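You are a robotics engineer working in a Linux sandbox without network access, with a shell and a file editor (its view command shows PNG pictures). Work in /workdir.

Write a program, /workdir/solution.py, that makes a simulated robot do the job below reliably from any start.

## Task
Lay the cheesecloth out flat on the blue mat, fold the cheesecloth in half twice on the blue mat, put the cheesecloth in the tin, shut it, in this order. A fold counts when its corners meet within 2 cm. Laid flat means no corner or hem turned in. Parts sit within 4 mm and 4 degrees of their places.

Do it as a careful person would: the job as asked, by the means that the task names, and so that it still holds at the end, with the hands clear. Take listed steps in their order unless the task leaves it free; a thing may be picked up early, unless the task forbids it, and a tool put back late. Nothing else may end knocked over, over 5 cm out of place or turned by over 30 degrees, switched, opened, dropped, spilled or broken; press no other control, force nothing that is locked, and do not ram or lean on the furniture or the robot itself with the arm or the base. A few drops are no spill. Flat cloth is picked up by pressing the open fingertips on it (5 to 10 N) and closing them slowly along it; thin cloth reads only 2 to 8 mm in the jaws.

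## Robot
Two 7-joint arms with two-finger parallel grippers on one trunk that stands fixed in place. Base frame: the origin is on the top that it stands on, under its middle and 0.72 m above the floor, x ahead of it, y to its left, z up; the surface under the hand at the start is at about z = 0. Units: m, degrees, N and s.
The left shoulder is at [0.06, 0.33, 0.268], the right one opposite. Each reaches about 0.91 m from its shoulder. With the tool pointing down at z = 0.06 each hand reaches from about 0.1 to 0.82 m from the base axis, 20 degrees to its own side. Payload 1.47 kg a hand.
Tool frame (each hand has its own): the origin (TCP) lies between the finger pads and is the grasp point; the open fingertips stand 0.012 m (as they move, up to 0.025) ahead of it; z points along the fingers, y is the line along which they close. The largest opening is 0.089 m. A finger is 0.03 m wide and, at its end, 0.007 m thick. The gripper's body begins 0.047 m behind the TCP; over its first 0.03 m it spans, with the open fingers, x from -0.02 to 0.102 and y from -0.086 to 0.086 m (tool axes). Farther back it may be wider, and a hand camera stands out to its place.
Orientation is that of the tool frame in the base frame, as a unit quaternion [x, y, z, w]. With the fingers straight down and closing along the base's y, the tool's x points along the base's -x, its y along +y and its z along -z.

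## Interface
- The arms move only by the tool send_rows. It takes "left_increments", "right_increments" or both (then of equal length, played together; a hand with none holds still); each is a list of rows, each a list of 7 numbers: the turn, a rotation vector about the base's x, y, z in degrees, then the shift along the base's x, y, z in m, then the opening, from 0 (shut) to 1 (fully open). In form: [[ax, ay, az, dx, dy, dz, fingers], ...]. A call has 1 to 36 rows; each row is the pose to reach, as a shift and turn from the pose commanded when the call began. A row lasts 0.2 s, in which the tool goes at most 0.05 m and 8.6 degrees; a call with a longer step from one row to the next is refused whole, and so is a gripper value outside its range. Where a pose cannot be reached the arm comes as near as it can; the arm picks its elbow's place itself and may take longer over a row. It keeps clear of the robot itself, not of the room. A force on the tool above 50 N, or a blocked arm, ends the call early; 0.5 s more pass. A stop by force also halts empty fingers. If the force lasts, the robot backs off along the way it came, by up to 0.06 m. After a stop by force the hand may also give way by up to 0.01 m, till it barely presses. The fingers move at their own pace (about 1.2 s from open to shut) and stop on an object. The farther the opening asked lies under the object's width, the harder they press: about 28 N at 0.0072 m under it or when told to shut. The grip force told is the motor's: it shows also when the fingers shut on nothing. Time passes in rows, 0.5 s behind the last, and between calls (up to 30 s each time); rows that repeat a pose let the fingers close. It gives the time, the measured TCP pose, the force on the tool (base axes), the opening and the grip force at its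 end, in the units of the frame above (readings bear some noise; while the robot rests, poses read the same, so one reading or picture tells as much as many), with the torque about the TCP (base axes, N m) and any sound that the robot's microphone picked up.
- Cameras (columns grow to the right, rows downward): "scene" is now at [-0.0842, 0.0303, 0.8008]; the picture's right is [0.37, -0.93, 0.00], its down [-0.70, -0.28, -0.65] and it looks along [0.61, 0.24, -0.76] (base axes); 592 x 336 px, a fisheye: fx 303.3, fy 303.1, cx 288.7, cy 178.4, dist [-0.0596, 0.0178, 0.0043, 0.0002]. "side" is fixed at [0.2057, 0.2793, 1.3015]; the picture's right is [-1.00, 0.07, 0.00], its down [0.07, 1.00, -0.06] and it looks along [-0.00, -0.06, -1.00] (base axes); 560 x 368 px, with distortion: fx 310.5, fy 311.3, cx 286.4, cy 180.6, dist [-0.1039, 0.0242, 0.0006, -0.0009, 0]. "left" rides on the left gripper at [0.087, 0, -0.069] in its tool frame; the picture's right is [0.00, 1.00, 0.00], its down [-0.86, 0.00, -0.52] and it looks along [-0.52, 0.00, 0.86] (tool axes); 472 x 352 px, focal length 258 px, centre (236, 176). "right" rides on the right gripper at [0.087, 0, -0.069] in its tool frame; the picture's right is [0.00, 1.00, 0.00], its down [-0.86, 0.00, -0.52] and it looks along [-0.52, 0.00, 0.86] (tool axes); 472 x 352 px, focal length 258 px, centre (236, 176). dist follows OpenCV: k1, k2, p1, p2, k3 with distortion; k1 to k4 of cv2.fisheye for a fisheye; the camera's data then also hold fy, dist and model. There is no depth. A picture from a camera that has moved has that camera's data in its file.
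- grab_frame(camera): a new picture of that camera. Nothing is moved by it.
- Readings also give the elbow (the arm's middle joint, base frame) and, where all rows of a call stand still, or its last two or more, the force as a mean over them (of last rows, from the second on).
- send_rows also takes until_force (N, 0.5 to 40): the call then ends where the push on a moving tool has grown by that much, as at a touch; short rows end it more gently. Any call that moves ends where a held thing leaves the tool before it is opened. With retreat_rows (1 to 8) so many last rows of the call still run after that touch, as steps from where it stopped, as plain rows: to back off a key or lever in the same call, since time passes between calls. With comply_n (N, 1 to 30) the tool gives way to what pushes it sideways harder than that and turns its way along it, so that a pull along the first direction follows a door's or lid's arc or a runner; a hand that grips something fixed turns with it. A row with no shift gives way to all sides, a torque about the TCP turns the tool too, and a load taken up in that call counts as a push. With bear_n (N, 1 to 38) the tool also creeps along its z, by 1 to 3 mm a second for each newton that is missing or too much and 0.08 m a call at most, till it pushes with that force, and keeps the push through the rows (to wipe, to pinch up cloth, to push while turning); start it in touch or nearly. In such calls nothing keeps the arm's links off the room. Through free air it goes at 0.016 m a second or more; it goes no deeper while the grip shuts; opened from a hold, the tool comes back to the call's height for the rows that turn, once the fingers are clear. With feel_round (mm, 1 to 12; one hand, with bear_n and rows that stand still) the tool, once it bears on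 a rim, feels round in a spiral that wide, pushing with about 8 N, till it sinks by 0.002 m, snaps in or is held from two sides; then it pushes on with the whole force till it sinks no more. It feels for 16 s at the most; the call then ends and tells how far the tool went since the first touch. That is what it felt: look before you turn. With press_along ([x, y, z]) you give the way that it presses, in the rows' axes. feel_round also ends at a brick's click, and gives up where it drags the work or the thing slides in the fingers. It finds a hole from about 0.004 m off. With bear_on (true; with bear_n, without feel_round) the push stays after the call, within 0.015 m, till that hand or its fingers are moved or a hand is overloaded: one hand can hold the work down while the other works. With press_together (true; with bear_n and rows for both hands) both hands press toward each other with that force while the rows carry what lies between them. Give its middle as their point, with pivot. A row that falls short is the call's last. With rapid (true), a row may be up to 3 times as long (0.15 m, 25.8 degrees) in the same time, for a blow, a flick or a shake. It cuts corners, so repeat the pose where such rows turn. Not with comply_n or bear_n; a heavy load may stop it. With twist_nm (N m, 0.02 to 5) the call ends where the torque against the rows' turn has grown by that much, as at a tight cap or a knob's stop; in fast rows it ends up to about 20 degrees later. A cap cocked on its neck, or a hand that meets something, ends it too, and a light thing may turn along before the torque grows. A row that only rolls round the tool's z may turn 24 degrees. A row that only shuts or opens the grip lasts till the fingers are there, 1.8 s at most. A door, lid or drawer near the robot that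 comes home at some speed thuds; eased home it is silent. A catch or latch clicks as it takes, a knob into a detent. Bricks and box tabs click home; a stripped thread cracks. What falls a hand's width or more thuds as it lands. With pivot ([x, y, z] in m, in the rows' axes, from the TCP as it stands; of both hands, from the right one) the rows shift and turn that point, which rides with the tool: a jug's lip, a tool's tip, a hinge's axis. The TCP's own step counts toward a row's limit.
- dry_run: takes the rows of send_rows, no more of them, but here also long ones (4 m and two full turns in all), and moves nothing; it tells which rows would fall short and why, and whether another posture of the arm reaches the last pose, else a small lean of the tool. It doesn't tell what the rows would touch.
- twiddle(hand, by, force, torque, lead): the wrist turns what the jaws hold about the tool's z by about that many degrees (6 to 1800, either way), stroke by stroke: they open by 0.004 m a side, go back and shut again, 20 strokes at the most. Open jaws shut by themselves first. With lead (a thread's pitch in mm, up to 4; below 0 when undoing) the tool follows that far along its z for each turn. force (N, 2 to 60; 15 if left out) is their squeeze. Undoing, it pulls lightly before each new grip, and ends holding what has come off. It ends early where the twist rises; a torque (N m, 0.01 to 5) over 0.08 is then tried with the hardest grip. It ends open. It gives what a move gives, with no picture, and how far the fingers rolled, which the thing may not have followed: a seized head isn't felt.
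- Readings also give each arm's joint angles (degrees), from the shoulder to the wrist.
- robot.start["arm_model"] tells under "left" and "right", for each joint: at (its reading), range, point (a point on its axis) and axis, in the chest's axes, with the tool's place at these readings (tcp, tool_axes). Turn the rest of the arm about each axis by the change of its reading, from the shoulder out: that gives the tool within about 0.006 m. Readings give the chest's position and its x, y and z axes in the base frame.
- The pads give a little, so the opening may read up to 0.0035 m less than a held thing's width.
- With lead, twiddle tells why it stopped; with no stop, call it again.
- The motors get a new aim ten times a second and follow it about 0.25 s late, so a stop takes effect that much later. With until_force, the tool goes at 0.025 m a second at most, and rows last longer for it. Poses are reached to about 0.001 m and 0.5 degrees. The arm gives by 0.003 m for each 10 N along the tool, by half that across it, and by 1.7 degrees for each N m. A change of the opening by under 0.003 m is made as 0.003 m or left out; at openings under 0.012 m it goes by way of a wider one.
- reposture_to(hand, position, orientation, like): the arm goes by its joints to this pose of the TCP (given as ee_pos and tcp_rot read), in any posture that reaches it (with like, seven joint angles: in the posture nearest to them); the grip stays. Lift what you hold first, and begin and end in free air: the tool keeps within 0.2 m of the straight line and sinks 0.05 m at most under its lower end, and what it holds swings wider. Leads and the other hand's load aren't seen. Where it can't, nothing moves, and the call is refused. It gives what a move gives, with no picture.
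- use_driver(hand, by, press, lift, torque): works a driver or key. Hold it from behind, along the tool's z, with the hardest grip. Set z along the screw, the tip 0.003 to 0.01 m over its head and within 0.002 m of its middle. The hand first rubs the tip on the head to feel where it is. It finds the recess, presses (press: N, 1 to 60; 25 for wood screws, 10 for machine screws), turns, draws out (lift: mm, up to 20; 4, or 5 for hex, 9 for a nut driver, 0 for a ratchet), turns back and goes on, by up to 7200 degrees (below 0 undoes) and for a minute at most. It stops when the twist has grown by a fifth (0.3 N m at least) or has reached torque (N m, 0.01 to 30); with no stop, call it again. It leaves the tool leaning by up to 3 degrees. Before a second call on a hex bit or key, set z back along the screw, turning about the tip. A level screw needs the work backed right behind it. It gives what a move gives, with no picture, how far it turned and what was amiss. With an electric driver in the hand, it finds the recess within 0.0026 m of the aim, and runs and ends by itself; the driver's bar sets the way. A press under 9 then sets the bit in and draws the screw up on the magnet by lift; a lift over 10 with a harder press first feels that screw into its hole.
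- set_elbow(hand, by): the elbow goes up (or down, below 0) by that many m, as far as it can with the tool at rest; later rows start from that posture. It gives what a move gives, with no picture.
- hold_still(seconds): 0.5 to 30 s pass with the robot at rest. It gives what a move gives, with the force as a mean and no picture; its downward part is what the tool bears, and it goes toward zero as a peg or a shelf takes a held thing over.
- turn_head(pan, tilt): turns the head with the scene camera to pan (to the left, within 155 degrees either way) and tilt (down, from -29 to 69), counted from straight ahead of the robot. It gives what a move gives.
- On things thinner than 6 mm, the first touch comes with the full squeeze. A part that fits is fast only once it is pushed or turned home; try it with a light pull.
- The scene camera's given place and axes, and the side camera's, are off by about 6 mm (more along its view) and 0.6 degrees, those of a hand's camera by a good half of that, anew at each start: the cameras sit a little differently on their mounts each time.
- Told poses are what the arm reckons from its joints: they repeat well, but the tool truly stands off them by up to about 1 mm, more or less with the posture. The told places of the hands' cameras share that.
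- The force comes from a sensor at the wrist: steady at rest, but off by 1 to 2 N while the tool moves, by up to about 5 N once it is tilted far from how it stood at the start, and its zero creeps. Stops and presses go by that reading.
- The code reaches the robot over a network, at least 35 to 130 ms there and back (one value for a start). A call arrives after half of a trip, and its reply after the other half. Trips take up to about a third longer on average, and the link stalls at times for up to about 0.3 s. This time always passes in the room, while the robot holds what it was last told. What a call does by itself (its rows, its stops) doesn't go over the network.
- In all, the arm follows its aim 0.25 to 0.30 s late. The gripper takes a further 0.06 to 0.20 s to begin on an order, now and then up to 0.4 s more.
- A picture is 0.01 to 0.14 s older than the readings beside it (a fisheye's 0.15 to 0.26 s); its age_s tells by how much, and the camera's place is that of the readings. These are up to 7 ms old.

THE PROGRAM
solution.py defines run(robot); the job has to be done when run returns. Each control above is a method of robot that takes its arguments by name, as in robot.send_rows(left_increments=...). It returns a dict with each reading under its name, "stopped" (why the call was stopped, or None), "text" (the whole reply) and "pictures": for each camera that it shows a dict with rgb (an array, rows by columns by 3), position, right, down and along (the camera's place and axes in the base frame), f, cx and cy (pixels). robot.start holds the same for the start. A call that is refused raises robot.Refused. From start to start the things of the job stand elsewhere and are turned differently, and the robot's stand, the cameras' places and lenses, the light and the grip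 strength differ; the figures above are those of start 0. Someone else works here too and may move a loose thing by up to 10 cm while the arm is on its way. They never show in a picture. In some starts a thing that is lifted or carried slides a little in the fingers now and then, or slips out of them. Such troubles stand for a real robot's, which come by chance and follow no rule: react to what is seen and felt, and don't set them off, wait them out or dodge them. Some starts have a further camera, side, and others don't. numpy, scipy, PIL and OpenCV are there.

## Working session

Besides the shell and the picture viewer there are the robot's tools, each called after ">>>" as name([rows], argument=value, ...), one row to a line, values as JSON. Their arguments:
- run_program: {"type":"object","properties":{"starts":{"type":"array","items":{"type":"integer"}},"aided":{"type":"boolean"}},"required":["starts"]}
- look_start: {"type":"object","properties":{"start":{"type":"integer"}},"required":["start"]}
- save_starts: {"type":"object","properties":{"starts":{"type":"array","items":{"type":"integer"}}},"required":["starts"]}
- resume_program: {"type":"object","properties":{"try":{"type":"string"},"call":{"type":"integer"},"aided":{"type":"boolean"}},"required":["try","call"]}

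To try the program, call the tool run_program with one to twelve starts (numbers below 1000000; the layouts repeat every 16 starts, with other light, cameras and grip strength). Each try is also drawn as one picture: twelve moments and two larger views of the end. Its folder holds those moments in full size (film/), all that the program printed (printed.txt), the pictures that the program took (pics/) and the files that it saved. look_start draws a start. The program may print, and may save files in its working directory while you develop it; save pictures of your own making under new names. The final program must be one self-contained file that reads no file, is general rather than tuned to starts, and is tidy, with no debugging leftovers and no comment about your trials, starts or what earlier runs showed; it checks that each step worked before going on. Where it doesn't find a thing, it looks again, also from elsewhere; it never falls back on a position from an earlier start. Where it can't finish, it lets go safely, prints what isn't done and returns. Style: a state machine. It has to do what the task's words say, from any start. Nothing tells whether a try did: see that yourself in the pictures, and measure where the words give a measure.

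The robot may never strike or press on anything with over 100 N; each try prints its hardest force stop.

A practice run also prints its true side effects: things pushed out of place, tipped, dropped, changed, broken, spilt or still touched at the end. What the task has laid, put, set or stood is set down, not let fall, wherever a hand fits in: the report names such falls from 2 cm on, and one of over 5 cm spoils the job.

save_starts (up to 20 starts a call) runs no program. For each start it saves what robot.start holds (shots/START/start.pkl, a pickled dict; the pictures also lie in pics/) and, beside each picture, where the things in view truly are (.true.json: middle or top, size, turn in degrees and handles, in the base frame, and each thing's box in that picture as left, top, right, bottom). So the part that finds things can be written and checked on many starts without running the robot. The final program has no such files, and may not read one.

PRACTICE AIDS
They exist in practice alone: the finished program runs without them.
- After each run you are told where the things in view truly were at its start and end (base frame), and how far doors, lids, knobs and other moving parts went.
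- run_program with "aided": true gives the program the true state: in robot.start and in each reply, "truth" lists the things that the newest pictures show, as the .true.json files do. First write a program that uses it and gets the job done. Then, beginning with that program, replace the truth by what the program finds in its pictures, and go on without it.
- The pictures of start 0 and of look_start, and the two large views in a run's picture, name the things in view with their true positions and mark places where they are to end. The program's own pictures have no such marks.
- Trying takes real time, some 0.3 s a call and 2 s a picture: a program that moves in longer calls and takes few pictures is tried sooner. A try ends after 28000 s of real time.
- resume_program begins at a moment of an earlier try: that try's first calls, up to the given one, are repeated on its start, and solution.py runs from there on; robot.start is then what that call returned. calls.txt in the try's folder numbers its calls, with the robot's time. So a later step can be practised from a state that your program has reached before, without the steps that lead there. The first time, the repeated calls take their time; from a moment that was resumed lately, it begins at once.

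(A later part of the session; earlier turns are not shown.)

```bash
cd /workdir; sed -n 1,420p src/d_job.py
```

```text
# ---------------------------------------------------------------- handling cloth

PINCH = 0.45            # the opening from which flat cloth is pinched up
PINCH_AT = 0.026        # the middle of a pinch at a corner, along the hem that the jaws close along ...
PINCH_IN = 0.012        # ... and in from that hem
DIAGONAL_SPAN = 0.345   # the least distance of hands that hold opposite corners taut
HEM_SPAN = 0.208        # that of hands at the two ends of a hem
SIDES = {'left': 1, 'right': -1}


@dataclass
class Spot:
    """Where to pinch: the place, the way in which the jaws close, the yaw that suits best,
    and the heading in which the cloth leaves the hand."""
    place: np.ndarray
    way: np.ndarray
    suits: float
    leaves: float

    @classmethod
    def at_corner(cls, corner, hem, along=PINCH_AT):
        """A pinch that closes along the corner's first (0) or second (1) hem."""
        way = corner.hems[hem]
        return cls(corner.tip + way * along + corner.hems[1 - hem] * PINCH_IN, way,
                   heading(way) + (90 if hem else -90), heading(-corner.out))


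class Fingers:
    """Takes hold of cloth, carries it and lets it go."""

    def __init__(self, body, scene):
        self.body, self.scene = body, scene
        self.twist = {}         # for a hand that holds cloth: its yaw less the heading in which the cloth leaves it

    def holds(self, hand):
        return self.body.grip[hand] == 0 and self.body.gap(hand) > 0.0007

    def check_hold(self, hands):
        for hand in hands:
            if not self.holds(hand):
                raise Setback(f'the {hand} hand holds no cloth')

    @staticmethod
    def jaw_yaw(hand, place, way, suits):
        yaws = [wrist_yaw(hand, place, heading(way) + turn) for turn in (90, -90)]
        return min((y for y in yaws if abs(y - azimuth(hand, place) + 180) < 165), key=lambda y: abs(wrap(y - suits)))

    def pinch_pose(self, hand, spot):
        """Both fingertips level on the spot; where the tool has to lean, it is their lower edges that stand there."""
        yaw = self.jaw_yaw(hand, spot.place, spot.way, spot.suits)
        pose = self.body.eased(hand, [*spot.place, MAT_TOP + 0.004], yaw, unit(yaw), spare=0.4)
        lean = length(pose.lean)
        return pose.moved(0.014 * np.r_[pose.lean / lean, math.sin(math.radians(lean))]) if lean else pose

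    def rub(self, shifts, start, end, force):
        """Bears on the cloth with the fingertips and changes their opening slowly, each hand shifting as given."""
        shares = np.linspace(0, 1, max(4, round(abs(end - start) * 18)) + 1)
        shares = [0, *(s for s in shares if not 0 < start + (end - start) * s < 0.14), 1]
        self.body.call('send_rows', bear_n=force, **{
            hand + '_increments': [[0, 0, 0, *(shift * s).tolist(), 0, float(start + (end - start) * s)] for s in shares]
            for hand, shift in shifts.items()})
        self.body.grip.update(dict.fromkeys(shifts, end))

    def pinch(self, spots):
        """Pinches up one layer at each hand's spot; tells whether all hands hold."""
        body = self.body
        poses = {hand: self.pinch_pose(hand, spot) for hand, spot in spots.items()}
        self.twist.update({hand: poses[hand].yaw - spot.leaves for hand, spot in spots.items()})
        body.hover(poses, PINCH)
        body.move(poses, speed=0.12)
        self.rub(dict.fromkeys(poses, np.zeros(2)), PINCH, 0.0, 7)
        body.move({hand: pose.moved(0.025 * UP) for hand, pose in poses.items()})
        return all(map(self.holds, poses))

    def scoop(self, hand, edge, inward, take, layers):
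        """Takes all layers by their edge: one fingertip pins them, the other slides along the mat and turns the edge up."""
        body, width, thickness = self.body, take + 0.005, 0.0018 + 0.0008 * layers
        yaw = self.jaw_yaw(hand, edge, inward, -150)
        tilt = inward * math.degrees(math.asin(thickness / (width + 0.007)))

        def astride(edge):
            return Pose.tips_at([*(edge + inward * (take - width / 2)), MAT_TOP + thickness + 0.003], yaw, tilt)

        body.hover({hand: astride(edge)}, width / JAW)
        cloth = self.scene.cloth(hand, self.scene.camera(hand))
        if cloth is None or length(cloth.rim(edge, -inward) - edge) > 0.012:
            raise Setback('the cloth is not where it was')
        pose = astride(cloth.rim(edge, -inward))
        body.move({hand: [pose.moved(0.03 * UP), pose]}, speed=0.1)
        shares = [0, 0, *np.linspace(0, 1, 8)[1:], 1, 1]
        body.call('send_rows', bear_n=7, **{hand + '_increments': [
            [0, 0, 0, *(inward * width / 2 * s).tolist(), 0, float(width / JAW * (1 - s))] for s in shares]})
        body.grip[hand] = 0.0
        body.move({hand: body.pose(hand).moved(0.03 * UP)})
        self.check_hold([hand])

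    def yaw_for(self, hand, leaves, *places):
        """The yaw at which the cloth leaves a hand with that heading, as far as the wrist allows at all the places."""
        bearings = [azimuth(hand, place) for place in places]
        low, high = max(bearings) - 335, min(bearings) - 25
        return float(np.clip((low + high) / 2 + wrap(leaves + self.twist[hand] - (low + high) / 2), low, high))

    def abreast(self, x, y, z, span, yaws, way=None):
        """Poses for both hands, side by side."""
        return {h: self.body.eased(h, [x, y + sign * span / 2, z], yaws[h], way) for h, sign in SIDES.items()}

    def carry(self, *stages, **options):
        self.body.move({hand: [stage[hand] for stage in stages] for hand in stages[0]}, may_lean=True, **options)
        self.check_hold(stages[0])

    def stretch(self, most):
        """Draws the hands apart till the cloth between them is taut; gives their distance."""
        body = self.body
        here = {hand: body.pose(hand) for hand in HANDS}
        way = direction(here['left'].tips - here['right'].tips)
        body.move({h: here[h].moved(sign * way * most / 2) for h, sign in SIDES.items()}, speed=0.025, until_force=2.5)
        self.check_hold(HANDS)
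        return length(body.pose('left').tips - body.pose('right').tips)

    def let_go(self, hands, opening=0.55, toward=(0, 0)):
        """Opens the jaws clear of the table. With toward, only the finger on that side moves."""
        body, rows = self.body, {}
        shares = np.array([0.25, 0.5, 0.75, 1, 1])
        for hand in hands:
            here = body.pose(hand)
            shift = np.r_[toward, abs(here.rot.apply([0, 1, 0])[2]) * (1 + length(toward))] * opening * JAW / 2
            rows[hand] = [here.moved(shift * share) for share in shares]
        body.play(rows, dict.fromkeys(hands, shares * opening))
        body.withdraw(hands)


# ---------------------------------------------------------------- the job

HEAP, LAID, FOLDED_ONCE, FOLDED_TWICE, STOWED, SHUT = range(6)
STEPS = ('lay the cloth out flat', 'fold it once', 'fold it again', 'put it in the tin', 'shut the tin')


class Job:
    """The state machine: each state does one step and returns the next state."""
    MOST_SETBACKS = 14

    def __init__(self, robot):
        self.body = Body(robot)
        self.scene = Scene(self.body)
        self.fingers = Fingers(self.body, self.scene)
        self.stage = HEAP                   # how far the job has come, unless the next look shows otherwise
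        self.surveyed = False
        self.cloth_at = self.cloth = self.tin = self.lid = self.lid_place = None
        self.lid_hold = None                # while the lid is held: the fingertips' height over it and the tool's lean
        self.holder = None                  # the hand from which the cloth hangs while it is drawn out
        self.handovers = self.misses = self.smoothings = 0

    def run(self):
        state, setbacks = self.survey, 0
        while state:
            try:
                state = state()
            except Setback as setback:
                print(f'{state.__name__}: {setback}')
                setbacks += 1
                state = self.recover if setbacks < self.MOST_SETBACKS else self.give_up

    # ---- looking

    def survey(self):
        """Finds the mat and the table's edge, and calibrates both cameras on the mat."""
        body, scene = self.body, self.scene
        body.park('left')
        first = scene.find_mat()
        body.elbow_limit = scene.mat_high[0] - 0.58
        scene.calibrate('right', first)
        scene.find_table_edge(remounted(first[0], scene.mount['right']))
        body.park('right')
        scene.mat_low, scene.mat_high = scene.calibrate('left')
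        self.cloth_at = np.array([scene.edge_x - 0.2, scene.mat_low[1] - 0.17])
        self.surveyed = True
        return self.assess

    def see_cloth(self, hand, point, height, yaws=None):
        cloth = self.scene.cloth(hand, self.scene.look(hand, point, height, yaws))
        if cloth is None:
            raise Setback('the cloth is not in sight')
        return cloth

    def find_cloth(self):
        """The whole cloth as seen from above, looking first where it was left."""
        scene = self.scene
        hand = 'right' if self.stage < FOLDED_ONCE else 'left'
        self.body.park(OTHER[hand])
        height = {HEAP: 0.36, LAID: 0.42, FOLDED_ONCE: 0.34, FOLDED_TWICE: 0.28}[self.stage]
        points = [self.cloth_at, (scene.mat_low + scene.mat_high) / 2, (scene.edge_x - 0.2, -0.15)]
        yaws = [-180, -135, -225] if self.stage == HEAP else [-180]
        for point in points:
            cloth = scene.cloth(hand, scene.look(hand, point, height, yaws))
            height += 0.03
            if cloth and not cloth.in_sight.all():
                cloth = scene.cloth(hand, scene.look(hand, cloth.middle, height, yaws))
            if cloth:
                return cloth
        return None

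    def on_mat(self, cloth):
        return ((cloth.edge > self.scene.mat_low - 0.03) & (cloth.edge < self.scene.mat_high + 0.03)).all()

    def square_tips(self):
        """The cloth's near left, near right, far right and far left corners."""
        yaw = wrap(self.cloth.box().yaw, 90)
        return np.array([self.cloth.tip_toward(unit(yaw + turn)) for turn in (135, -135, -45, 45)])

    def assess(self):
        """Checks the last step by the cloth's shape; a cloth that is not as it should be is laid out anew."""
        cloth = self.cloth = self.find_cloth()
        if cloth is None:
            return self.fetch_back
        self.cloth_at, box = cloth.middle, cloth.box()
        neat = self.on_mat(cloth) and cloth.area > 0.92 * box.length * box.width
        if self.stage == LAID and neat and box.width > CLOTH_SIDE - 0.02 and abs(wrap(box.yaw, 90)) < 20:
            tips = self.square_tips()
            short = CLOTH_SIDE - np.linalg.norm(tips - np.roll(tips, 1, 0), axis=1).min()
            if short > 0.014 and self.smoothings < 2:
                return self.smooth
            if short < 0.02:
                return self.fold_once
        if self.stage == FOLDED_ONCE and neat and abs(box.length - CLOTH_SIDE) < 0.018 and -0.006 < box.width - CLOTH_SIDE / 2 < 0.017:
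            return self.fold_twice
        if self.stage == FOLDED_TWICE and neat and box.length < CLOTH_SIDE / 2 + 0.013 and box.width > CLOTH_SIDE / 2 - 0.012:
            return self.stow
        if self.stage != HEAP:
            self.stage = HEAP
            raise Setback('the cloth does not lie as it should')
        return self.take_heap

    # ---- laying out

    @staticmethod
    def corner_spot(hand, corner):
        """The right hand takes a corner at its tip. The left one takes it some way along a hem,
        so that the cloth will fold a little off its diagonal."""
        if hand == 'right':
            return Spot.at_corner(corner, 1)
        return replace(Spot.at_corner(corner, 1, float(np.clip(corner.runs[1] - 0.03, PINCH_AT, 0.06))), suits=-160)

    def take_heap(self):
        """Takes hold of the heap, by a corner if one shows."""
        body, cloth = self.body, self.cloth
        hand = 'left' if cloth.middle[1] > 0.12 else 'right'
        corners = sorted(cloth.corners, key=lambda c: -c.score * min(sum(c.runs), 0.2) * length(c.tip - cloth.middle))
        spots = [self.corner_spot(hand, corner) for corner in corners if corner.score > 0.05]
        spots += [Spot((cloth.middle + 3 * cloth.tip_toward(unit(way))) / 4, unit(way), -180, way + 180) for way in (0, -90, 90, 180)]
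        spots = [s for s in spots if self.within_reach(hand, s.place)]
        if not spots:
            raise Setback('the cloth lies out of reach')
        body.park(OTHER[hand])
        if not self.fingers.pinch({hand: spots[self.misses % len(spots)]}):
            self.misses += 1
            raise Setback('the heap was missed')
        self.holder, self.handovers, self.misses = hand, 0, 0
        return self.draw_out

    def within_reach(self, hand, place):
        return (0.15 < place[0] < self.scene.edge_x - 0.012 and place[1] < self.scene.mat_high[1] - 0.02
                and 0.17 < length(place - SHOULDER[hand]) < 0.74 and length(place - SHOULDER[OTHER[hand]]) > 0.2)

    def draw_out(self):
        """Lets the cloth hang from one hand and draws it out on the table; its farthest corner trails behind."""
        body, fingers, hand = self.body, self.fingers, self.holder
        x, side = float(np.clip(self.scene.edge_x - 0.15, 0.32, 0.38)), SIDES[hand]
        here, yaw = body.pose(hand), fingers.yaw_for(hand, -90 * side, (x, -0.14 * side), (x, 0.25 * side))
        top = body.eased(hand, [x, -0.14 * side, 0.35], yaw)
        between = here.tips * 0.6 + top.tips * 0.4
        rising = body.eased(hand, [*between[:2], min(between[2] + 0.08, 0.35)], (here.yaw + yaw) / 2)
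        fingers.carry({hand: rising}, {hand: top}, wait=2)
        fingers.carry(*({hand: body.eased(hand, [x, y * side, z], yaw)} for y, z in ((0.17, 0.04), (0.25, 0.02))), speed=0.18)
        return self.take_trailing_corner

    def take_second(self, hand, point, yaws, choose):
        """Looks, and pinches the spot that choose picks; tries again where the fingers come up empty."""
        for _ in range(3):
            spot = choose(self.see_cloth(hand, point, 0.3, yaws))
            self.fingers.check_hold([OTHER[hand]])
            if self.fingers.pinch({hand: spot}):
                return
            self.body.withdraw([hand])
        raise Setback('the corner was missed')

    def take_trailing_corner(self):
        """Takes that corner too. Unless the hands then hold the ends of a diagonal, the first one lets go."""
        body, fingers, first = self.body, self.fingers, self.holder
        second, held = OTHER[first], body.pose(first).tips[:2]

        def trailing(cloth):
            farthest = cloth.edge[np.argmax(np.linalg.norm(cloth.edge - held, axis=1))]
            return self.corner_spot(second, cloth.corner_toward(direction(farthest - held)))

        self.take_second(second, held - [0, 0.3 * SIDES[first]], [-180, -180 + 45 * SIDES[second]], trailing)
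        span = float(np.clip(length(body.pose(second).tips[:2] - held), 0.2, 0.3))
        fingers.carry(fingers.abreast(0.35, 0, 0.26, span, self.facing_yaws()))
        if fingers.stretch(0.42 - span) > DIAGONAL_SPAN and abs(wrap(fingers.twist['right'] - 135)) < 30:
            return self.halve
        self.holder, self.handovers = second, self.handovers + 1
        if self.handovers > 4:
            raise Setback('no two opposite corners were found')
        fingers.let_go([first])
        body.park(first)
        return self.draw_out

    def facing_yaws(self):
        return {h: self.fingers.yaw_for(h, -90 * side, (0.18, 0.18 * side), (self.scene.edge_x, 0.18 * side)) for h, side in SIDES.items()}

    def halve(self):
        """Lays the cloth down as a triangle, one side corner standing out toward the robot."""
        body, fingers, edge_x = self.body, self.fingers, self.scene.edge_x
        start, end, yaws = max(0.175, edge_x - 0.31), edge_x - 0.025, self.facing_yaws()
        span = length(body.pose('left').tips - body.pose('right').tips) - 0.015
        fingers.carry(fingers.abreast(start, 0, 0.26, span, yaws), wait=2)
        fingers.carry(fingers.abreast(start + 0.16, 0, 0.07, span, yaws), fingers.abreast(end, 0, 0.012, span, yaws), speed=0.15)
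        fingers.let_go(['left'])
        return self.take_side_corner

    def take_side_corner(self):
        held = self.body.pose('right').tips[:2]
        self.take_second('left', held + [-0.15, 0.17], [-180, -135, -225], lambda cloth: Spot.at_corner(cloth.corner_toward(unit(180)), 0))
        return self.lay

    def lay(self):
        """With two neighbouring corners held: lets the cloth hang, then draws it over the table's edge onto the mat."""
        body, fingers, scene, ahead = self.body, self.fingers, self.scene, unit(0)
        y, drop = scene.mat_low[1] + 0.175, CLOTH_SIDE - 0.02
        end, beyond = scene.mat_high[0] - 0.022 - drop, scene.edge_x + 0.04
        yaws = {h: fingers.yaw_for(h, -45 * sign, (0.25, y + 0.11 * sign), (beyond, y + 0.11 * sign)) for h, sign in SIDES.items()}
        here = {hand: body.pose(hand) for hand in HANDS}
        span = min(length(here['left'].tips - here['right'].tips), CLOTH_SIDE - 0.11)
        hang = fingers.abreast(scene.edge_x - 0.08, y - 0.05, 0.29, span, yaws, ahead)
        fingers.carry({h: body.eased(h, (2 * here[h].tips + hang[h].tips) / 3 + 0.06 * UP, (2 * here[h].yaw + yaws[h]) / 3)
                       for h in HANDS}, hang)
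        span = fingers.stretch(0.10) - 0.006
        if abs(span - HEM_SPAN) > 0.025:
            raise Setback('the hands do not hold the ends of one hem')

        def at(x, z):
            nearest = {'left': SHOULDER['left'][0] + 0.102, 'right': SHOULDER['left'][0] + 0.085}
            return {h: body.eased(h, [max(x, nearest[h]), y + sign * span / 2, z], yaws[h], ahead) for h, sign in SIDES.items()}

        fingers.carry(at(beyond, drop + 0.035), at(beyond, drop - 0.035), wait=2)
        fingers.carry(at(scene.edge_x - 0.07, 0.11), at(end + 0.08, 0.045), at(end, 0.03), speed=0.12)
        fingers.carry(at(end, MAT_TOP + 0.006), speed=0.05)
        fingers.rub({h: unit(90) * sign * PINCH * JAW / 2 for h, sign in SIDES.items()}, 0.0, PINCH, 3)
        body.withdraw(HANDS)
        self.stage, self.smoothings, self.cloth_at = LAID, 0, np.array([max(end, 0.16) + drop / 2, y])
        return self.assess

    def smooth(self):
        """Strokes outward the corner that lies farthest from where a flat cloth would have it."""
        body, tips = self.body, self.square_tips()
        along = direction(tips[3] - tips[2])
        middle = (tips[2] + tips[3]) / 2 + np.array([-along[1], along[0]]) * CLOTH_SIDE / 2
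        outs = np.array([unit(heading(along) - 90 + turn) for turn in (135, -135, -45, 45)])
        lacks = middle + outs * CLOTH_SIDE / math.sqrt(2) - tips
        worst = int(np.argmax((lacks * outs).sum(1) - (np.linalg.norm(tips - SHOULDER['left'], axis=1) < 0.13)))
        hand = 'left' if worst in (0, 3) else 'right'
        place = tips[worst] - outs[worst] * 0.016
        self.smoothings += 1
        body.park(OTHER[hand])
        pose = self.fingers.pinch_pose(hand, Spot(place, direction(lacks[worst]), -180, 0))
        body.hover({hand: pose}, 0.0)
        body.move({hand: pose.moved(0.003 * UP)}, speed=0.1)
        self.fingers.rub({hand: lacks[worst] * 1.2}, 0.0, 0.0, 3)
        body.withdraw([hand])
        return self.assess

    # ---- folding

    def fold_once(self):
        """Lifts the cloth by its middle line, so that both halves hang together, and lays them down one on the other."""
        fingers, scene, ahead = self.fingers, self.scene, unit(0)
        tips = self.square_tips()
        middles = {'left': (tips[0] + tips[3]) / 2, 'right': (tips[1] + tips[2]) / 2}
        across = direction(middles['left'] - middles['right'])
        along = unit(heading(across) - 90)
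        self.body.park('right')
        if not fingers.pinch({h: Spot(self.cloth.rim(middles[h], sign * across) - sign * across * PINCH_IN, along, -90, heading(along))
                              for h, sign in SIDES.items()}):
            raise Setback('a hem was missed')
        self.stage, y = FOLDED_ONCE, scene.mat_low[1] + 0.18
        x, middle_x = scene.mat_high[0] + 0.015, max(tips[:, 0].mean(), 0.3)
        yaws = {h: fingers.yaw_for(h, 0, (middle_x, y + 0.14 * sign), (x, y + 0.14 * sign)) for h, sign in SIDES.items()}
        fingers.carry(fingers.abreast(middle_x, y, 0.16, CLOTH_SIDE - 0.03, yaws, ahead), speed=0.12)
        span = fingers.stretch(0.05) - 0.008
        fingers.carry(fingers.abreast(x, y, 0.155, span, yaws, ahead), wait=2)
        fingers.carry(*(fingers.abreast(x - back, y, z, span, yaws, ahead) for back, z in ((0.05, 0.10), (0.15, 0.035), (0.18, 0.015))),
                      speed=0.1)
        fingers.let_go(HANDS)
        self.cloth_at = np.array([x - 0.125, y])
        return self.assess

    def fold_twice(self):
        """Turns the strip's right end over onto its left end."""
        body, fingers, box, take = self.body, self.fingers, self.cloth.box(), self.take2
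        along = unit(90 + wrap(box.yaw - 90, 180))
        source, target = self.cloth.rim(box.middle, -along), self.cloth.rim(box.middle, along)
        fingers.scoop('left', source, along, take, 2)
        self.stage, here = FOLDED_TWICE, body.pose('left')

        def short_of(distance, z, pitch):
            return {'left': body.eased('left', [*(target - along * (take + distance)), z], here.yaw, lean=-along * pitch, spare=0.4)}

        way = (target - here.tips[:2]) @ along - take
        fingers.carry(short_of(0.8 * way, 0.075, 0), short_of(0.5 * way, 0.10, 7), short_of(0.05, 0.07, 14), speed=0.1)
        cloth = self.scene.cloth('left', self.scene.camera('left'))
        if cloth is not None and length(cloth.rim(target, along) - target) < 0.04:
            target = cloth.rim(target, along)
        fingers.carry(short_of(0.012, 0.04, 20), short_of(0.0, 0.016, 20), speed=0.08, wait=1)
        fingers.let_go(['left'], 0.4, along)
        self.cloth_at = target - along * CLOTH_SIDE / 4
        return self.assess

    # ---- the tin
```

```bash
cd /workdir; sed -n '421,$p' src/d_job.py
```

```text
    def stow(self):
        """Takes the packet by an open edge, so that no layer can shift, and lays it down in the tin."""
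        body, fingers, scene, box, take = self.body, self.fingers, self.scene, self.cloth.box(), self.take4
        tin = self.tin = scene.find_tin(self.tin)
        out = unit(wrap(box.yaw, 90) + self.side4)
        fingers.scoop('left', self.cloth.rim(box.middle, out), -out, take, 4)
        here, drop = body.pose('left'), CLOTH_SIDE / 2 - take
        ahead = unit(tin.yaw + self.side4)
        yaw = here.yaw + wrap(heading(ahead) - heading(out))

        def over_tin(offset, z):
            return {'left': body.eased('left', [*(tin.middle + ahead * offset), z], yaw, spare=0.4)}

        fingers.carry(*({'left': body.eased('left', [*(here.tips[:2] - out * back), z], here.yaw)}
                        for back, z in ((0.035, 0.095), (0.09, drop + 0.09))), speed=0.1)
        fingers.carry(over_tin(-0.07, drop + 0.09), speed=0.12, wait=3)
        scene.camera('left')
        fingers.carry(over_tin(-0.072, drop + 0.012), over_tin(-0.04, drop - 0.018), over_tin(0.02, 0.06),
                      over_tin(drop - 0.08, 0.016), speed=0.08, wait=1)
        fingers.let_go(['left'], 0.3, ahead)
        return self.check_stowed

    def check_stowed(self):
        scene = self.scene
        tin = self.tin = scene.find_tin(self.tin)
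        cloth = scene.cloth_in_tin(scene.camera('left'), tin)
        inside = cloth and np.abs((cloth.edge - tin.middle) @ np.array([unit(tin.yaw), unit(tin.yaw + 90)]).T).max() < TIN_SIDE / 2
        if not inside:
            self.stage = HEAP
            raise Setback('the packet does not lie folded in the tin')
        self.stage = STOWED
        return self.take_lid

    def fetch_back(self):
        """Brings a cloth that lies badly in or on the tin back to the table."""
        body, fingers, scene = self.body, self.fingers, self.scene
        self.stage = HEAP
        body.park('right')
        tin = self.tin = scene.find_tin(self.tin)
        cloth = scene.cloth_in_tin(scene.camera('left'), tin)
        if cloth is None:
            raise Setback('the cloth is not in sight')
        place = tin.middle + np.clip(cloth.middle - tin.middle, -0.04, 0.04)
        if not fingers.pinch({'left': Spot(place, unit(tin.yaw + 90), -180, 0)}):
            raise Setback('the cloth was missed')
        self.cloth_at = np.array([scene.edge_x - 0.17, scene.mat_low[1] + 0.05])
        fingers.carry(*({'left': body.eased('left', p, -180)} for p in ([*place, 0.33], [*self.cloth_at, 0.33], [*self.cloth_at, 0.03])))
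        fingers.let_go(['left'])
        return self.assess

    def take_lid(self):
        """Feels down to the lid astride its handle and grips that."""
        body, scene = self.body, self.scene
        lid = self.lid = scene.find_lid(self.lid)
        yaw = -155 + wrap(lid.yaw + 155, 180)
        pose = body.eased('left', [*lid.middle, lid.top], yaw, unit(yaw), spare=0.1)
        body.hover({'left': pose}, 0.45, 0.06)
        bars = scene.bars(scene.shelf_view(scene.camera('left'), lid.top + 0.02))
        if not any(abs(cross(bar.middle - lid.middle, unit(lid.yaw))) < 0.006 and length(bar.middle - lid.middle) < 0.02 for bar in bars):
            raise Setback('the lid is not where it was')
        body.move({'left': pose.moved(0.012 * UP)}, speed=0.1)
        if not body.move({'left': pose.moved(-0.016 * UP)}, speed=0.02, until_force=4):
            raise Setback('the lid was not felt')
        body.move({'left': body.pose('left').moved(0.005 * UP)})
        body.set_grips({'left': 0.0})
        if not 0.006 < body.gap('left') < 0.02:
            body.set_grips({'left': 0.45})
            raise Setback('the handle was missed')
        if length(lid.middle - self.tin.middle) > TIN_SIDE:
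            lid.top = LID_TOP
            self.lid_place = Box(lid.middle, yaw, LID_SIDE, LID_SIDE, LID_TOP)
        self.lid_hold = body.pose('left').tips[2] - lid.top, pose.lean @ unit(yaw)
        return self.shut

    def lid_pose(self, middle, yaw, top):
        """The pose that has the held lid level at that place."""
        above, lean = self.lid_hold
        return Pose.tips_at([*middle, top + above], yaw, unit(yaw) * lean)

    def carry_lid(self, middle, yaw, top):
        """Takes the lid over the tin's rim to a place and lowers it till it touches."""
        body, here, high = self.body, self.body.pose('left'), LID_SHUT + 0.04
        between = (here.tips[:2] + middle) / 2 + [0, 0.12 * length(here.tips[:2] - middle)]
        body.move({'left': [self.lid_pose(here.tips[:2], here.yaw, high), self.lid_pose(between, (here.yaw + yaw) / 2, high),
                            self.lid_pose(middle, yaw, high), self.lid_pose(middle, yaw, top + 0.024)]}, speed=0.12)
        if body.gap('left') < 0.006:
            raise Setback('the lid has slipped out')
        body.move({'left': self.lid_pose(middle, yaw, top - 0.008)}, speed=0.02, until_force=6)

    def let_lid_go(self):
        self.body.set_grips({'left': 0.45})
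        self.lid_hold = None
        self.body.withdraw(['left'])

    def shut(self):
        body, tin = self.body, self.tin
        yaw = (-90 if body.pose('left').yaw > -200 else -270) + tin.yaw
        self.carry_lid(tin.middle, yaw, LID_SHUT)
        seated = self.lid_pose(tin.middle, yaw, LID_SHUT + 0.006).pos[2]
        if body.pose('left').pos[2] > seated:
            body.call('send_rows', left_increments=[[0] * 7] * 5, bear_n=12, feel_round=8)
        body.call('send_rows', left_increments=[[0] * 7] * 5, bear_n=15)
        if body.pose('left').pos[2] > seated:
            raise Setback('the lid does not go down on the tin')
        self.let_lid_go()
        return self.check_shut

    def check_shut(self):
        lid = self.lid = self.scene.find_lid(self.tin)
        if length(lid.middle - self.tin.middle) > 0.005 or abs(wrap(lid.yaw - self.tin.yaw, 90)) > 3 or lid.top > LID_SHUT + 0.009:
            raise Setback('the lid does not sit on the tin')
        self.stage = SHUT
        print('The cloth lies folded in the shut tin.')
        return None

    # ---- setbacks

    def free_hands(self):
        """Sets down what the hands hold and lifts them clear."""
        body, fingers = self.body, self.fingers
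        holding = [hand for hand in HANDS if fingers.holds(hand)]
        for hand in HANDS:
            if hand not in holding and body.pose(hand).tips[2] < 0.12:
                body.withdraw([hand])
        if self.lid_hold:
            if holding:
                self.carry_lid(self.lid_place.middle, self.lid_place.yaw, LID_TOP)
                self.lid = self.lid_place
            self.let_lid_go()
        elif holding:
            for hand in set(HANDS) - set(holding):
                if body.pose(hand).tips[2] > 0.05:
                    body.park(hand)
            here = {hand: body.pose(hand) for hand in holding}
            middle = np.mean([pose.tips for pose in here.values()], axis=0)
            low = middle[2] < 0.04 and middle[0] < self.scene.edge_x and middle[1] < self.scene.mat_high[1]
            place = middle[:2] if low else np.array([self.scene.edge_x - 0.16, np.clip(middle[1], -0.1, self.scene.mat_low[1] + 0.15)])
            heights = [0.015] if low else [max(middle[2], 0.2), 0.03]
            body.move({h: [body.eased(h, [*(p.tips[:2] - middle[:2] + place), z], p.yaw) for z in heights] for h, p in here.items()},
                      may_lean=True)
            self.cloth_at = place
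            fingers.let_go(holding, 0.45)

    def recover(self):
        self.free_hands()
        if not self.surveyed:
            return self.survey
        if self.stage < STOWED:
            return self.assess
        covered = self.lid is not None and length(self.lid.middle - self.tin.middle) < TIN_SIDE
        return self.take_lid if covered else self.check_stowed

    def give_up(self):
        try:
            self.free_hands()
        except Setback as setback:
            print(f'give_up: {setback}')
            self.body.set_grips(dict.fromkeys(HANDS, 0.5))
        print('Not done: ' + ', '.join(STEPS[self.stage:]))
        return None


def run(robot):
    Job(robot).run()
```

```bash
cd /workdir; cat src/z_dev.py; cat src/x4.py; cat src/x5.py; cat dev/ov.py dev/mont.py dev/brief.sh
```

```text
import time, pickle, os, traceback, builtins, re, functools
np.set_printoptions(precision=4, suppress=True, linewidth=200)
T0 = time.time()
def log(*a):
    with open('log.txt', 'a') as F: builtins.print(*a, file=F)
def print(*a):
    log('PRINT', *a); builtins.print(*a)
def start_no(): return int(re.search(r'start(\d+)', os.getcwd()).group(1))
def truth(body, name, key=None):
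    for t in body.now.get('truth') or []:
        if t['name'] == name and (key is None or key in t): return t
STATE = ['']
_call = Body.call
_n = [0]
def call(self, control, **a):
    t = self.now['time']
    r = _call(self, control, **a)
    extra = [l[:200] for l in r['text'].split('\n') if l and not l.startswith(('time', 'left_', 'right_', 'chest', 'head', 'right joints', 'left joints', 'taken', 'hardest', 'stops so'))]
    who = '<'.join(f.name for f in traceback.extract_stack()[-2:-8:-1] if f.name not in ('play', '<module>', 'wrapped', 'run'))
    with open('moves.txt', 'a') as F:
        builtins.print(f"{self.now['time']:.1f} +{self.now['time']-t:.1f} {control} {who}", *[f"| {h[0]} {self.pose(h).tips} {self.pose(h).yaw:.0f} {self.pose(h).lean.round(0)} g{self.gap(h)*1e3:.1f} J{np.array(self.joints(h)).round(0).astype(int).tolist()} F{self.now[h+'_ft_force']}" for h in HANDS if h + '_increments' in a or a.get('hand') == h], *extra, file=F)
    if extra and control != 'dry_run' and 'as much as was asked' not in str(extra): log(f"{self.now['time']:.1f} note", extra)
    if control == 'grab_frame':
        _n[0] += 1
        job = JOB[0]
        extra = dict(mount=job.scene.mount.get(a['camera']), wood=job.scene.wood.get(a['camera']), edge_x=job.scene.edge_x, mat=(job.scene.mat_low, job.scene.mat_high))
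        pickle.dump((r['pictures'][a['camera']], {k: v for k, v in self.now.items() if k not in ('pictures', 'arm_model')}, extra), open(f"p{_n[0]:03d}_{STATE[0]}_{a['camera']}.pkl", 'wb'))
        c = truth(self, 'cheesecloth') or {}
        l, t = truth(self, 'tin lid') or {}, truth(self, 'tin', 'centre') or {}
        if STATE[0] in ('take_lid', 'shut', 'check_shut') or 'lid' in STATE[0]: log(f"{self.now['time']:.1f} pic {_n[0]} {STATE[0]} lid {l.get('centre')} {l.get('yaw')} {l.get('tilt')} tin {t.get('centre')} {t.get('yaw')}")
        elif STATE[0] != 'survey': log(f"{self.now['time']:.1f} pic {_n[0]} {STATE[0]} own {c.get('own_corners')} open {c.get('lies_open')} top {c.get('top_z')}")
    return r
Body.call = call
JOB = [None]
Corner.__repr__ = lambda s: f'C({s.tip} ang {s.angle:.0f} out {heading(s.out):.0f} run {s.runs[0]*1e3:.0f},{s.runs[1]*1e3:.0f} sc {s.score:.2f})'
Box.__repr__ = lambda s: f'B({s.middle} yaw {s.yaw:.1f} {s.length:.4f} x {s.width:.4f} top {s.top:.4f})'
def hook(cls, name, before=None, after=None):
    f = getattr(cls, name)
    @functools.wraps(f)
    def wrapped(self, *a, **k):
        if before: before(self, *a)
        r = f(self, *a, **k)
        if after: after(self, r, *a)
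        return r
    setattr(cls, name, wrapped)
def snap(tag, cam):
    s = STATE[0]; STATE[0] = tag; JOB[0].body.picture(cam); STATE[0] = s
for _name in ('survey assess take_heap draw_out take_trailing_corner halve take_side_corner lay smooth fold_once fold_twice stow check_stowed fetch_back take_lid shut check_shut recover give_up').split():
    def _b(self, _name=_name): STATE[0] = _name; log(f"{self.body.now['time']:.1f} == {_name} (stage {self.stage}; call {len(open('moves.txt').readlines()) if os.path.exists('moves.txt') else 0})")
    if hasattr(Job, _name): hook(Job, _name, _b)
def _cloth(self, c, *a):
    if c is None: return log('     no cloth')
    b = c.box(); y = wrap(b.yaw, 90); tips = np.array([c.tip_toward(unit(y + t)) for t in (135, -135, -45, 45)])
    log(f'     {b} fill {c.area/b.length/b.width:.3f} sight {c.in_sight.mean():.2f} sides {np.linalg.norm(tips - np.roll(tips, 1, 0), axis=1).round(3)}')
    if JOB[0].stage == HEAP:
        for x in c.corners[:3]: log('    ', x)
hook(Scene, 'cloth', after=_cloth); hook(Scene, 'cloth_in_tin', after=_cloth)
hook(Scene, 'calibrate', after=lambda s, r, h, *a: log('     calib', h, r, (s.mount[h][:3] * 1e3).round(1), np.degrees(s.mount[h][3:]).round(2), 'wood', round(s.wood[h], 3), 'edge', s.edge_x))
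hook(Scene, 'spot_tin', after=lambda s, r, *a: log('     tin', r)); hook(Scene, 'spot_lid', after=lambda s, r, *a: log('     lid', r))
hook(Fingers, 'stretch', after=lambda s, r, *a: log(f'     span {r:.3f}'))
hook(Fingers, 'pinch', after=lambda s, r, spots: log('     pinch', {h: s.body.gap(h) for h in spots}))
hook(Fingers, 'scoop', after=lambda s, r, h, *a: (log('     scoop', s.body.gap(h)), snap('scooped', h)))
hook(Body, 'apart', after=lambda s, r, rows: (lambda m: m < 0.05 and log(f'     room {m:.3f}'))(min(l.room_to(r_) for l, r_ in zip(*(rows.get(h, [s.pose(h)] * len(next(iter(rows.values())))) for h in HANDS)))))
hook(Job, '__init__', after=lambda s, r, *a: (JOB.__setitem__(0, s), setup(s)))
_run = run
def run(robot):
    try: _run(robot)
    except Exception: log(traceback.format_exc()); print(traceback.format_exc()[-400:])
    print(STATE, round(time.time() - T0))

def setup(job):
    job.MOST_SETBACKS = 2
    job.take2, job.take4, job.side4 = [(0.021, 0.026, 0), (0.018, 0.022, 0), (0.021, 0.026, 90), (0.018, 0.03, 0), (0.024, 0.022, 90), (0.021, 0.026, 0)][start_no() % 6]
hook(Fingers, 'let_go', before=lambda s, hands, *a: STATE[0] in ('fold_twice', 'stow') and snap('land', 'left'))
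hook(Job, 'carry_lid', before=lambda s, *a: snap('lidheld', 'left'), after=lambda s, r, *a: (log('     lid touch', s.body.pose('left').tips, s.lid_hold), snap('lidon', 'left')))
hook(Job, 'let_lid_go', before=lambda s, *a: log('     lid let go', s.body.pose('left').tips))

SETS = [(0.030, 7, 4, 1), (0.030, 15, 3, 1), (0.021, 15, 4, 1), (0.040, 10, 3, 1), (0.030, 10, 4, 0.5), (0.021, 7, 10, 1), (0.025, 15, 0, 1), (0.03, 7, 8, 1)]
def scoop(self, hand, edge, inward, take, layers):
    body = self.body; take, force, tilt, anchor = (take, *JOB[0].par[1:]); width = take + 0.006; thickness = 0.0018 + 0.0008 * layers
    if layers == 4: tilt = math.degrees(math.asin(0.0045 / (take + 0.007)))
    yaw = self.jaw_yaw(hand, edge, inward, -150)
    astride = lambda edge: Pose.tips_at([*(edge + inward * (take - width / 2)), MAT_TOP + thickness + 0.003], yaw, inward * tilt)
    body.hover({hand: astride(edge)}, width / JAW)
    cloth = self.scene.cloth(hand, self.scene.camera(hand))
    pose = astride(cloth.rim(edge, -inward))
    body.move({hand: [pose.moved(0.03 * UP), pose]}, speed=0.1)
    shares = [0, 0, 0, *(s for s in np.linspace(0, 1, max(5, round(width / 0.004)) + 1)[1:-1] if width * (1 - s) > 0.0125), 1, 1, 1]
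    body.call('send_rows', bear_n=force, **{hand + '_increments': [[0, 0, 0, *(inward * anchor * width / 2 * s).tolist(), 0, float(width / JAW * (1 - s))] for s in shares]})
    body.grip[hand] = 0.0
    self.down, self.width = body.pose(hand), width
    body.move({hand: self.down.moved(0.045 * UP + np.r_[inward * 0.012, 0])})
    o = np.array(truth(body, 'cheesecloth')['own_corners']) if False else None
    snap('scooped', hand)
    o = np.array(truth(body, 'cheesecloth')['own_corners']); o = o[np.argsort(np.linalg.norm(o[:, :2] - edge, axis=1))[:2]]
    log('TEST', layers, (take, force, round(tilt), anchor), 'gap', body.gap(hand), 'z', self.down.tips[2].round(4), 'corners in', ((o[:, :2] - edge) @ inward).round(3), 'up', o[:, 2])
Fingers.scoop = scoop
_fold_twice = Job.fold_twice
def fold_twice(self):
    k = ORDER.index(start_no()); body = self.body
    for i in range(4):
        self.par = SETS[(k * 4 + i + (k // 2) * 3) % 8]
        box = self.cloth.box(); along = unit(90 + wrap(box.yaw - 90, 180))
        try:
            self.fingers.scoop('left', self.cloth.rim(box.middle + [0.02 if i % 2 else -0.005, 0], along), -along, self.par[0], 2)
            body.move({'left': self.fingers.down.moved(0.003 * UP)}, speed=0.1)
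            self.fingers.rub({'left': along * self.fingers.width * 0.5}, 0.0, self.fingers.width / JAW, 4)
            body.withdraw(['left'])
        except Setback as e: log('TESTFAIL', e); self.free_hands()
    self.cloth = self.find_cloth()
    self.par = SETS[[0, 1, 2, 3, 4, 7][k]]; self.take2 = self.par[0]
    _fold_twice(self)
    self.cloth = self.find_cloth()
    self.par = (0, 10, 0, 1)
    return self.stow
Job.fold_twice = fold_twice
ORDER = [6, 7, 2, 3, 4, 5]
def setup(job):
    job.MOST_SETBACKS = 2
    job.take4, job.side4 = [(0.03, 0), (0.04, 0), (0.03, 90), (0.035, 0), (0.04, 90), (0.025, 0)][ORDER.index(start_no())]
hook(Fingers, 'let_go', before=lambda s, hands, *a: STATE[0] in ('fold_twice', 'stow') and snap('land', 'left'))
hook(Job, 'carry_lid', before=lambda s, *a: snap('lidheld', 'left'), after=lambda s, r, *a: (log('     lid touch', s.body.pose('left').tips, s.lid_hold), snap('lidon', 'left')))
hook(Job, 'let_lid_go', before=lambda s, *a: log('     lid let go', s.body.pose('left').tips))
"""ov.py out cols scale pkl... : pictures with the found outline, corners and true corners"""
from lib import *
from PIL import ImageDraw
import types
def scene_of(f):
    cam,now,ex=pickle.load(open(f,'rb')); h=f[:-4].split('_')[-1]
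    for k in ('position','right','down','along'): cam[k]=np.array(cam[k],float)
    S=Scene(None); S.mount[h]=ex['mount']; S.wood[h]=ex['wood']; S.edge_x=ex['edge_x']; S.mat_low,S.mat_high=ex['mat']
    return S,h,remounted(cam,ex['mount']),now
if __name__=='__main__':
  ims=[]; sc=float(sys.argv[3])
  for f in sys.argv[4:]:
    S,h,cam,now=scene_of(f)
    im=Image.fromarray(cam['rgb']).resize((int(472*sc),int(352*sc)),Image.LANCZOS); d=ImageDraw.Draw(im)
    P=lambda p,z=0.004: project(cam,np.c_[np.atleast_2d(p)[:,:2],np.full(len(np.atleast_2d(p)),z)])*sc
    c=S.cloth(h,cam)
    if c:
        for p,s in zip(P(c.edge)[::2],c.in_sight[::2]): d.point(tuple(p),fill=(0,255,0) if s else (255,0,255))
        for k in c.corners[:3]:
            p=P(k.tip)[0]; d.ellipse([*(p-3),*(p+3)],outline=(255,0,0)); d.text(tuple(p+4),f'{k.score:.1f}',fill=(255,0,0))
    for t in now.get('truth') or []:
        if t['name']=='cheesecloth':
            for p in project(cam,np.array(t['own_corners']))*sc: d.line([p[0]-4,p[1],p[0]+4,p[1]],fill=(0,255,255)); d.line([p[0],p[1]-4,p[0],p[1]+4],fill=(0,255,255))
    d.text((3,3),f.split('runs/')[-1][:-4],fill=(255,255,0)); ims.append(im)
  cols=int(sys.argv[2]); w,h=ims[0].size; W=Image.new('RGB',(w*cols,h*-(-len(ims)//cols)))
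  for i,im in enumerate(ims): W.paste(im,(i%cols*w,i//cols*h))
  W.save(sys.argv[1])
import sys, glob, pickle
from PIL import Image, ImageDraw
def mont(files, out, cols=3, scale=1.0):
    ims=[]
    for f in files:
        if f.endswith('.pkl'): im=Image.fromarray(pickle.load(open(f,'rb'))[0]['rgb'])
        else: im=Image.open(f).convert('RGB')
        if scale!=1: im=im.resize((int(im.width*scale),int(im.height*scale)),Image.LANCZOS)
        ImageDraw.Draw(im).text((3,3),'/'.join(f.split('/')[-3:]).replace('runs/','').replace('pics/',''),fill=(255,0,0)); ims.append(im)
    w=max(i.width for i in ims); h=max(i.height for i in ims)
    cols=min(cols,len(ims))
    W=Image.new('RGB',(w*cols,h*((len(ims)+cols-1)//cols)))
    for i,im in enumerate(ims): W.paste(im,((i%cols)*w,(i//cols)*h))
    W.save(out)
if __name__=='__main__':
    mont(sys.argv[4:], sys.argv[1], int(sys.argv[2]), float(sys.argv[3]))
# brief.sh run-dir [from-state] : condensed log
sed -n "/== ${2:-assess} (stage ${3:-1}/,\$p" $1/log.txt | grep -v "^     C(\|== recover\|PRINT \[" | sed 's/ top 0.0000)/)/; s/, /,/g; s/(stage /(/; s/; call//' | cut -c1-${4:-190}
```

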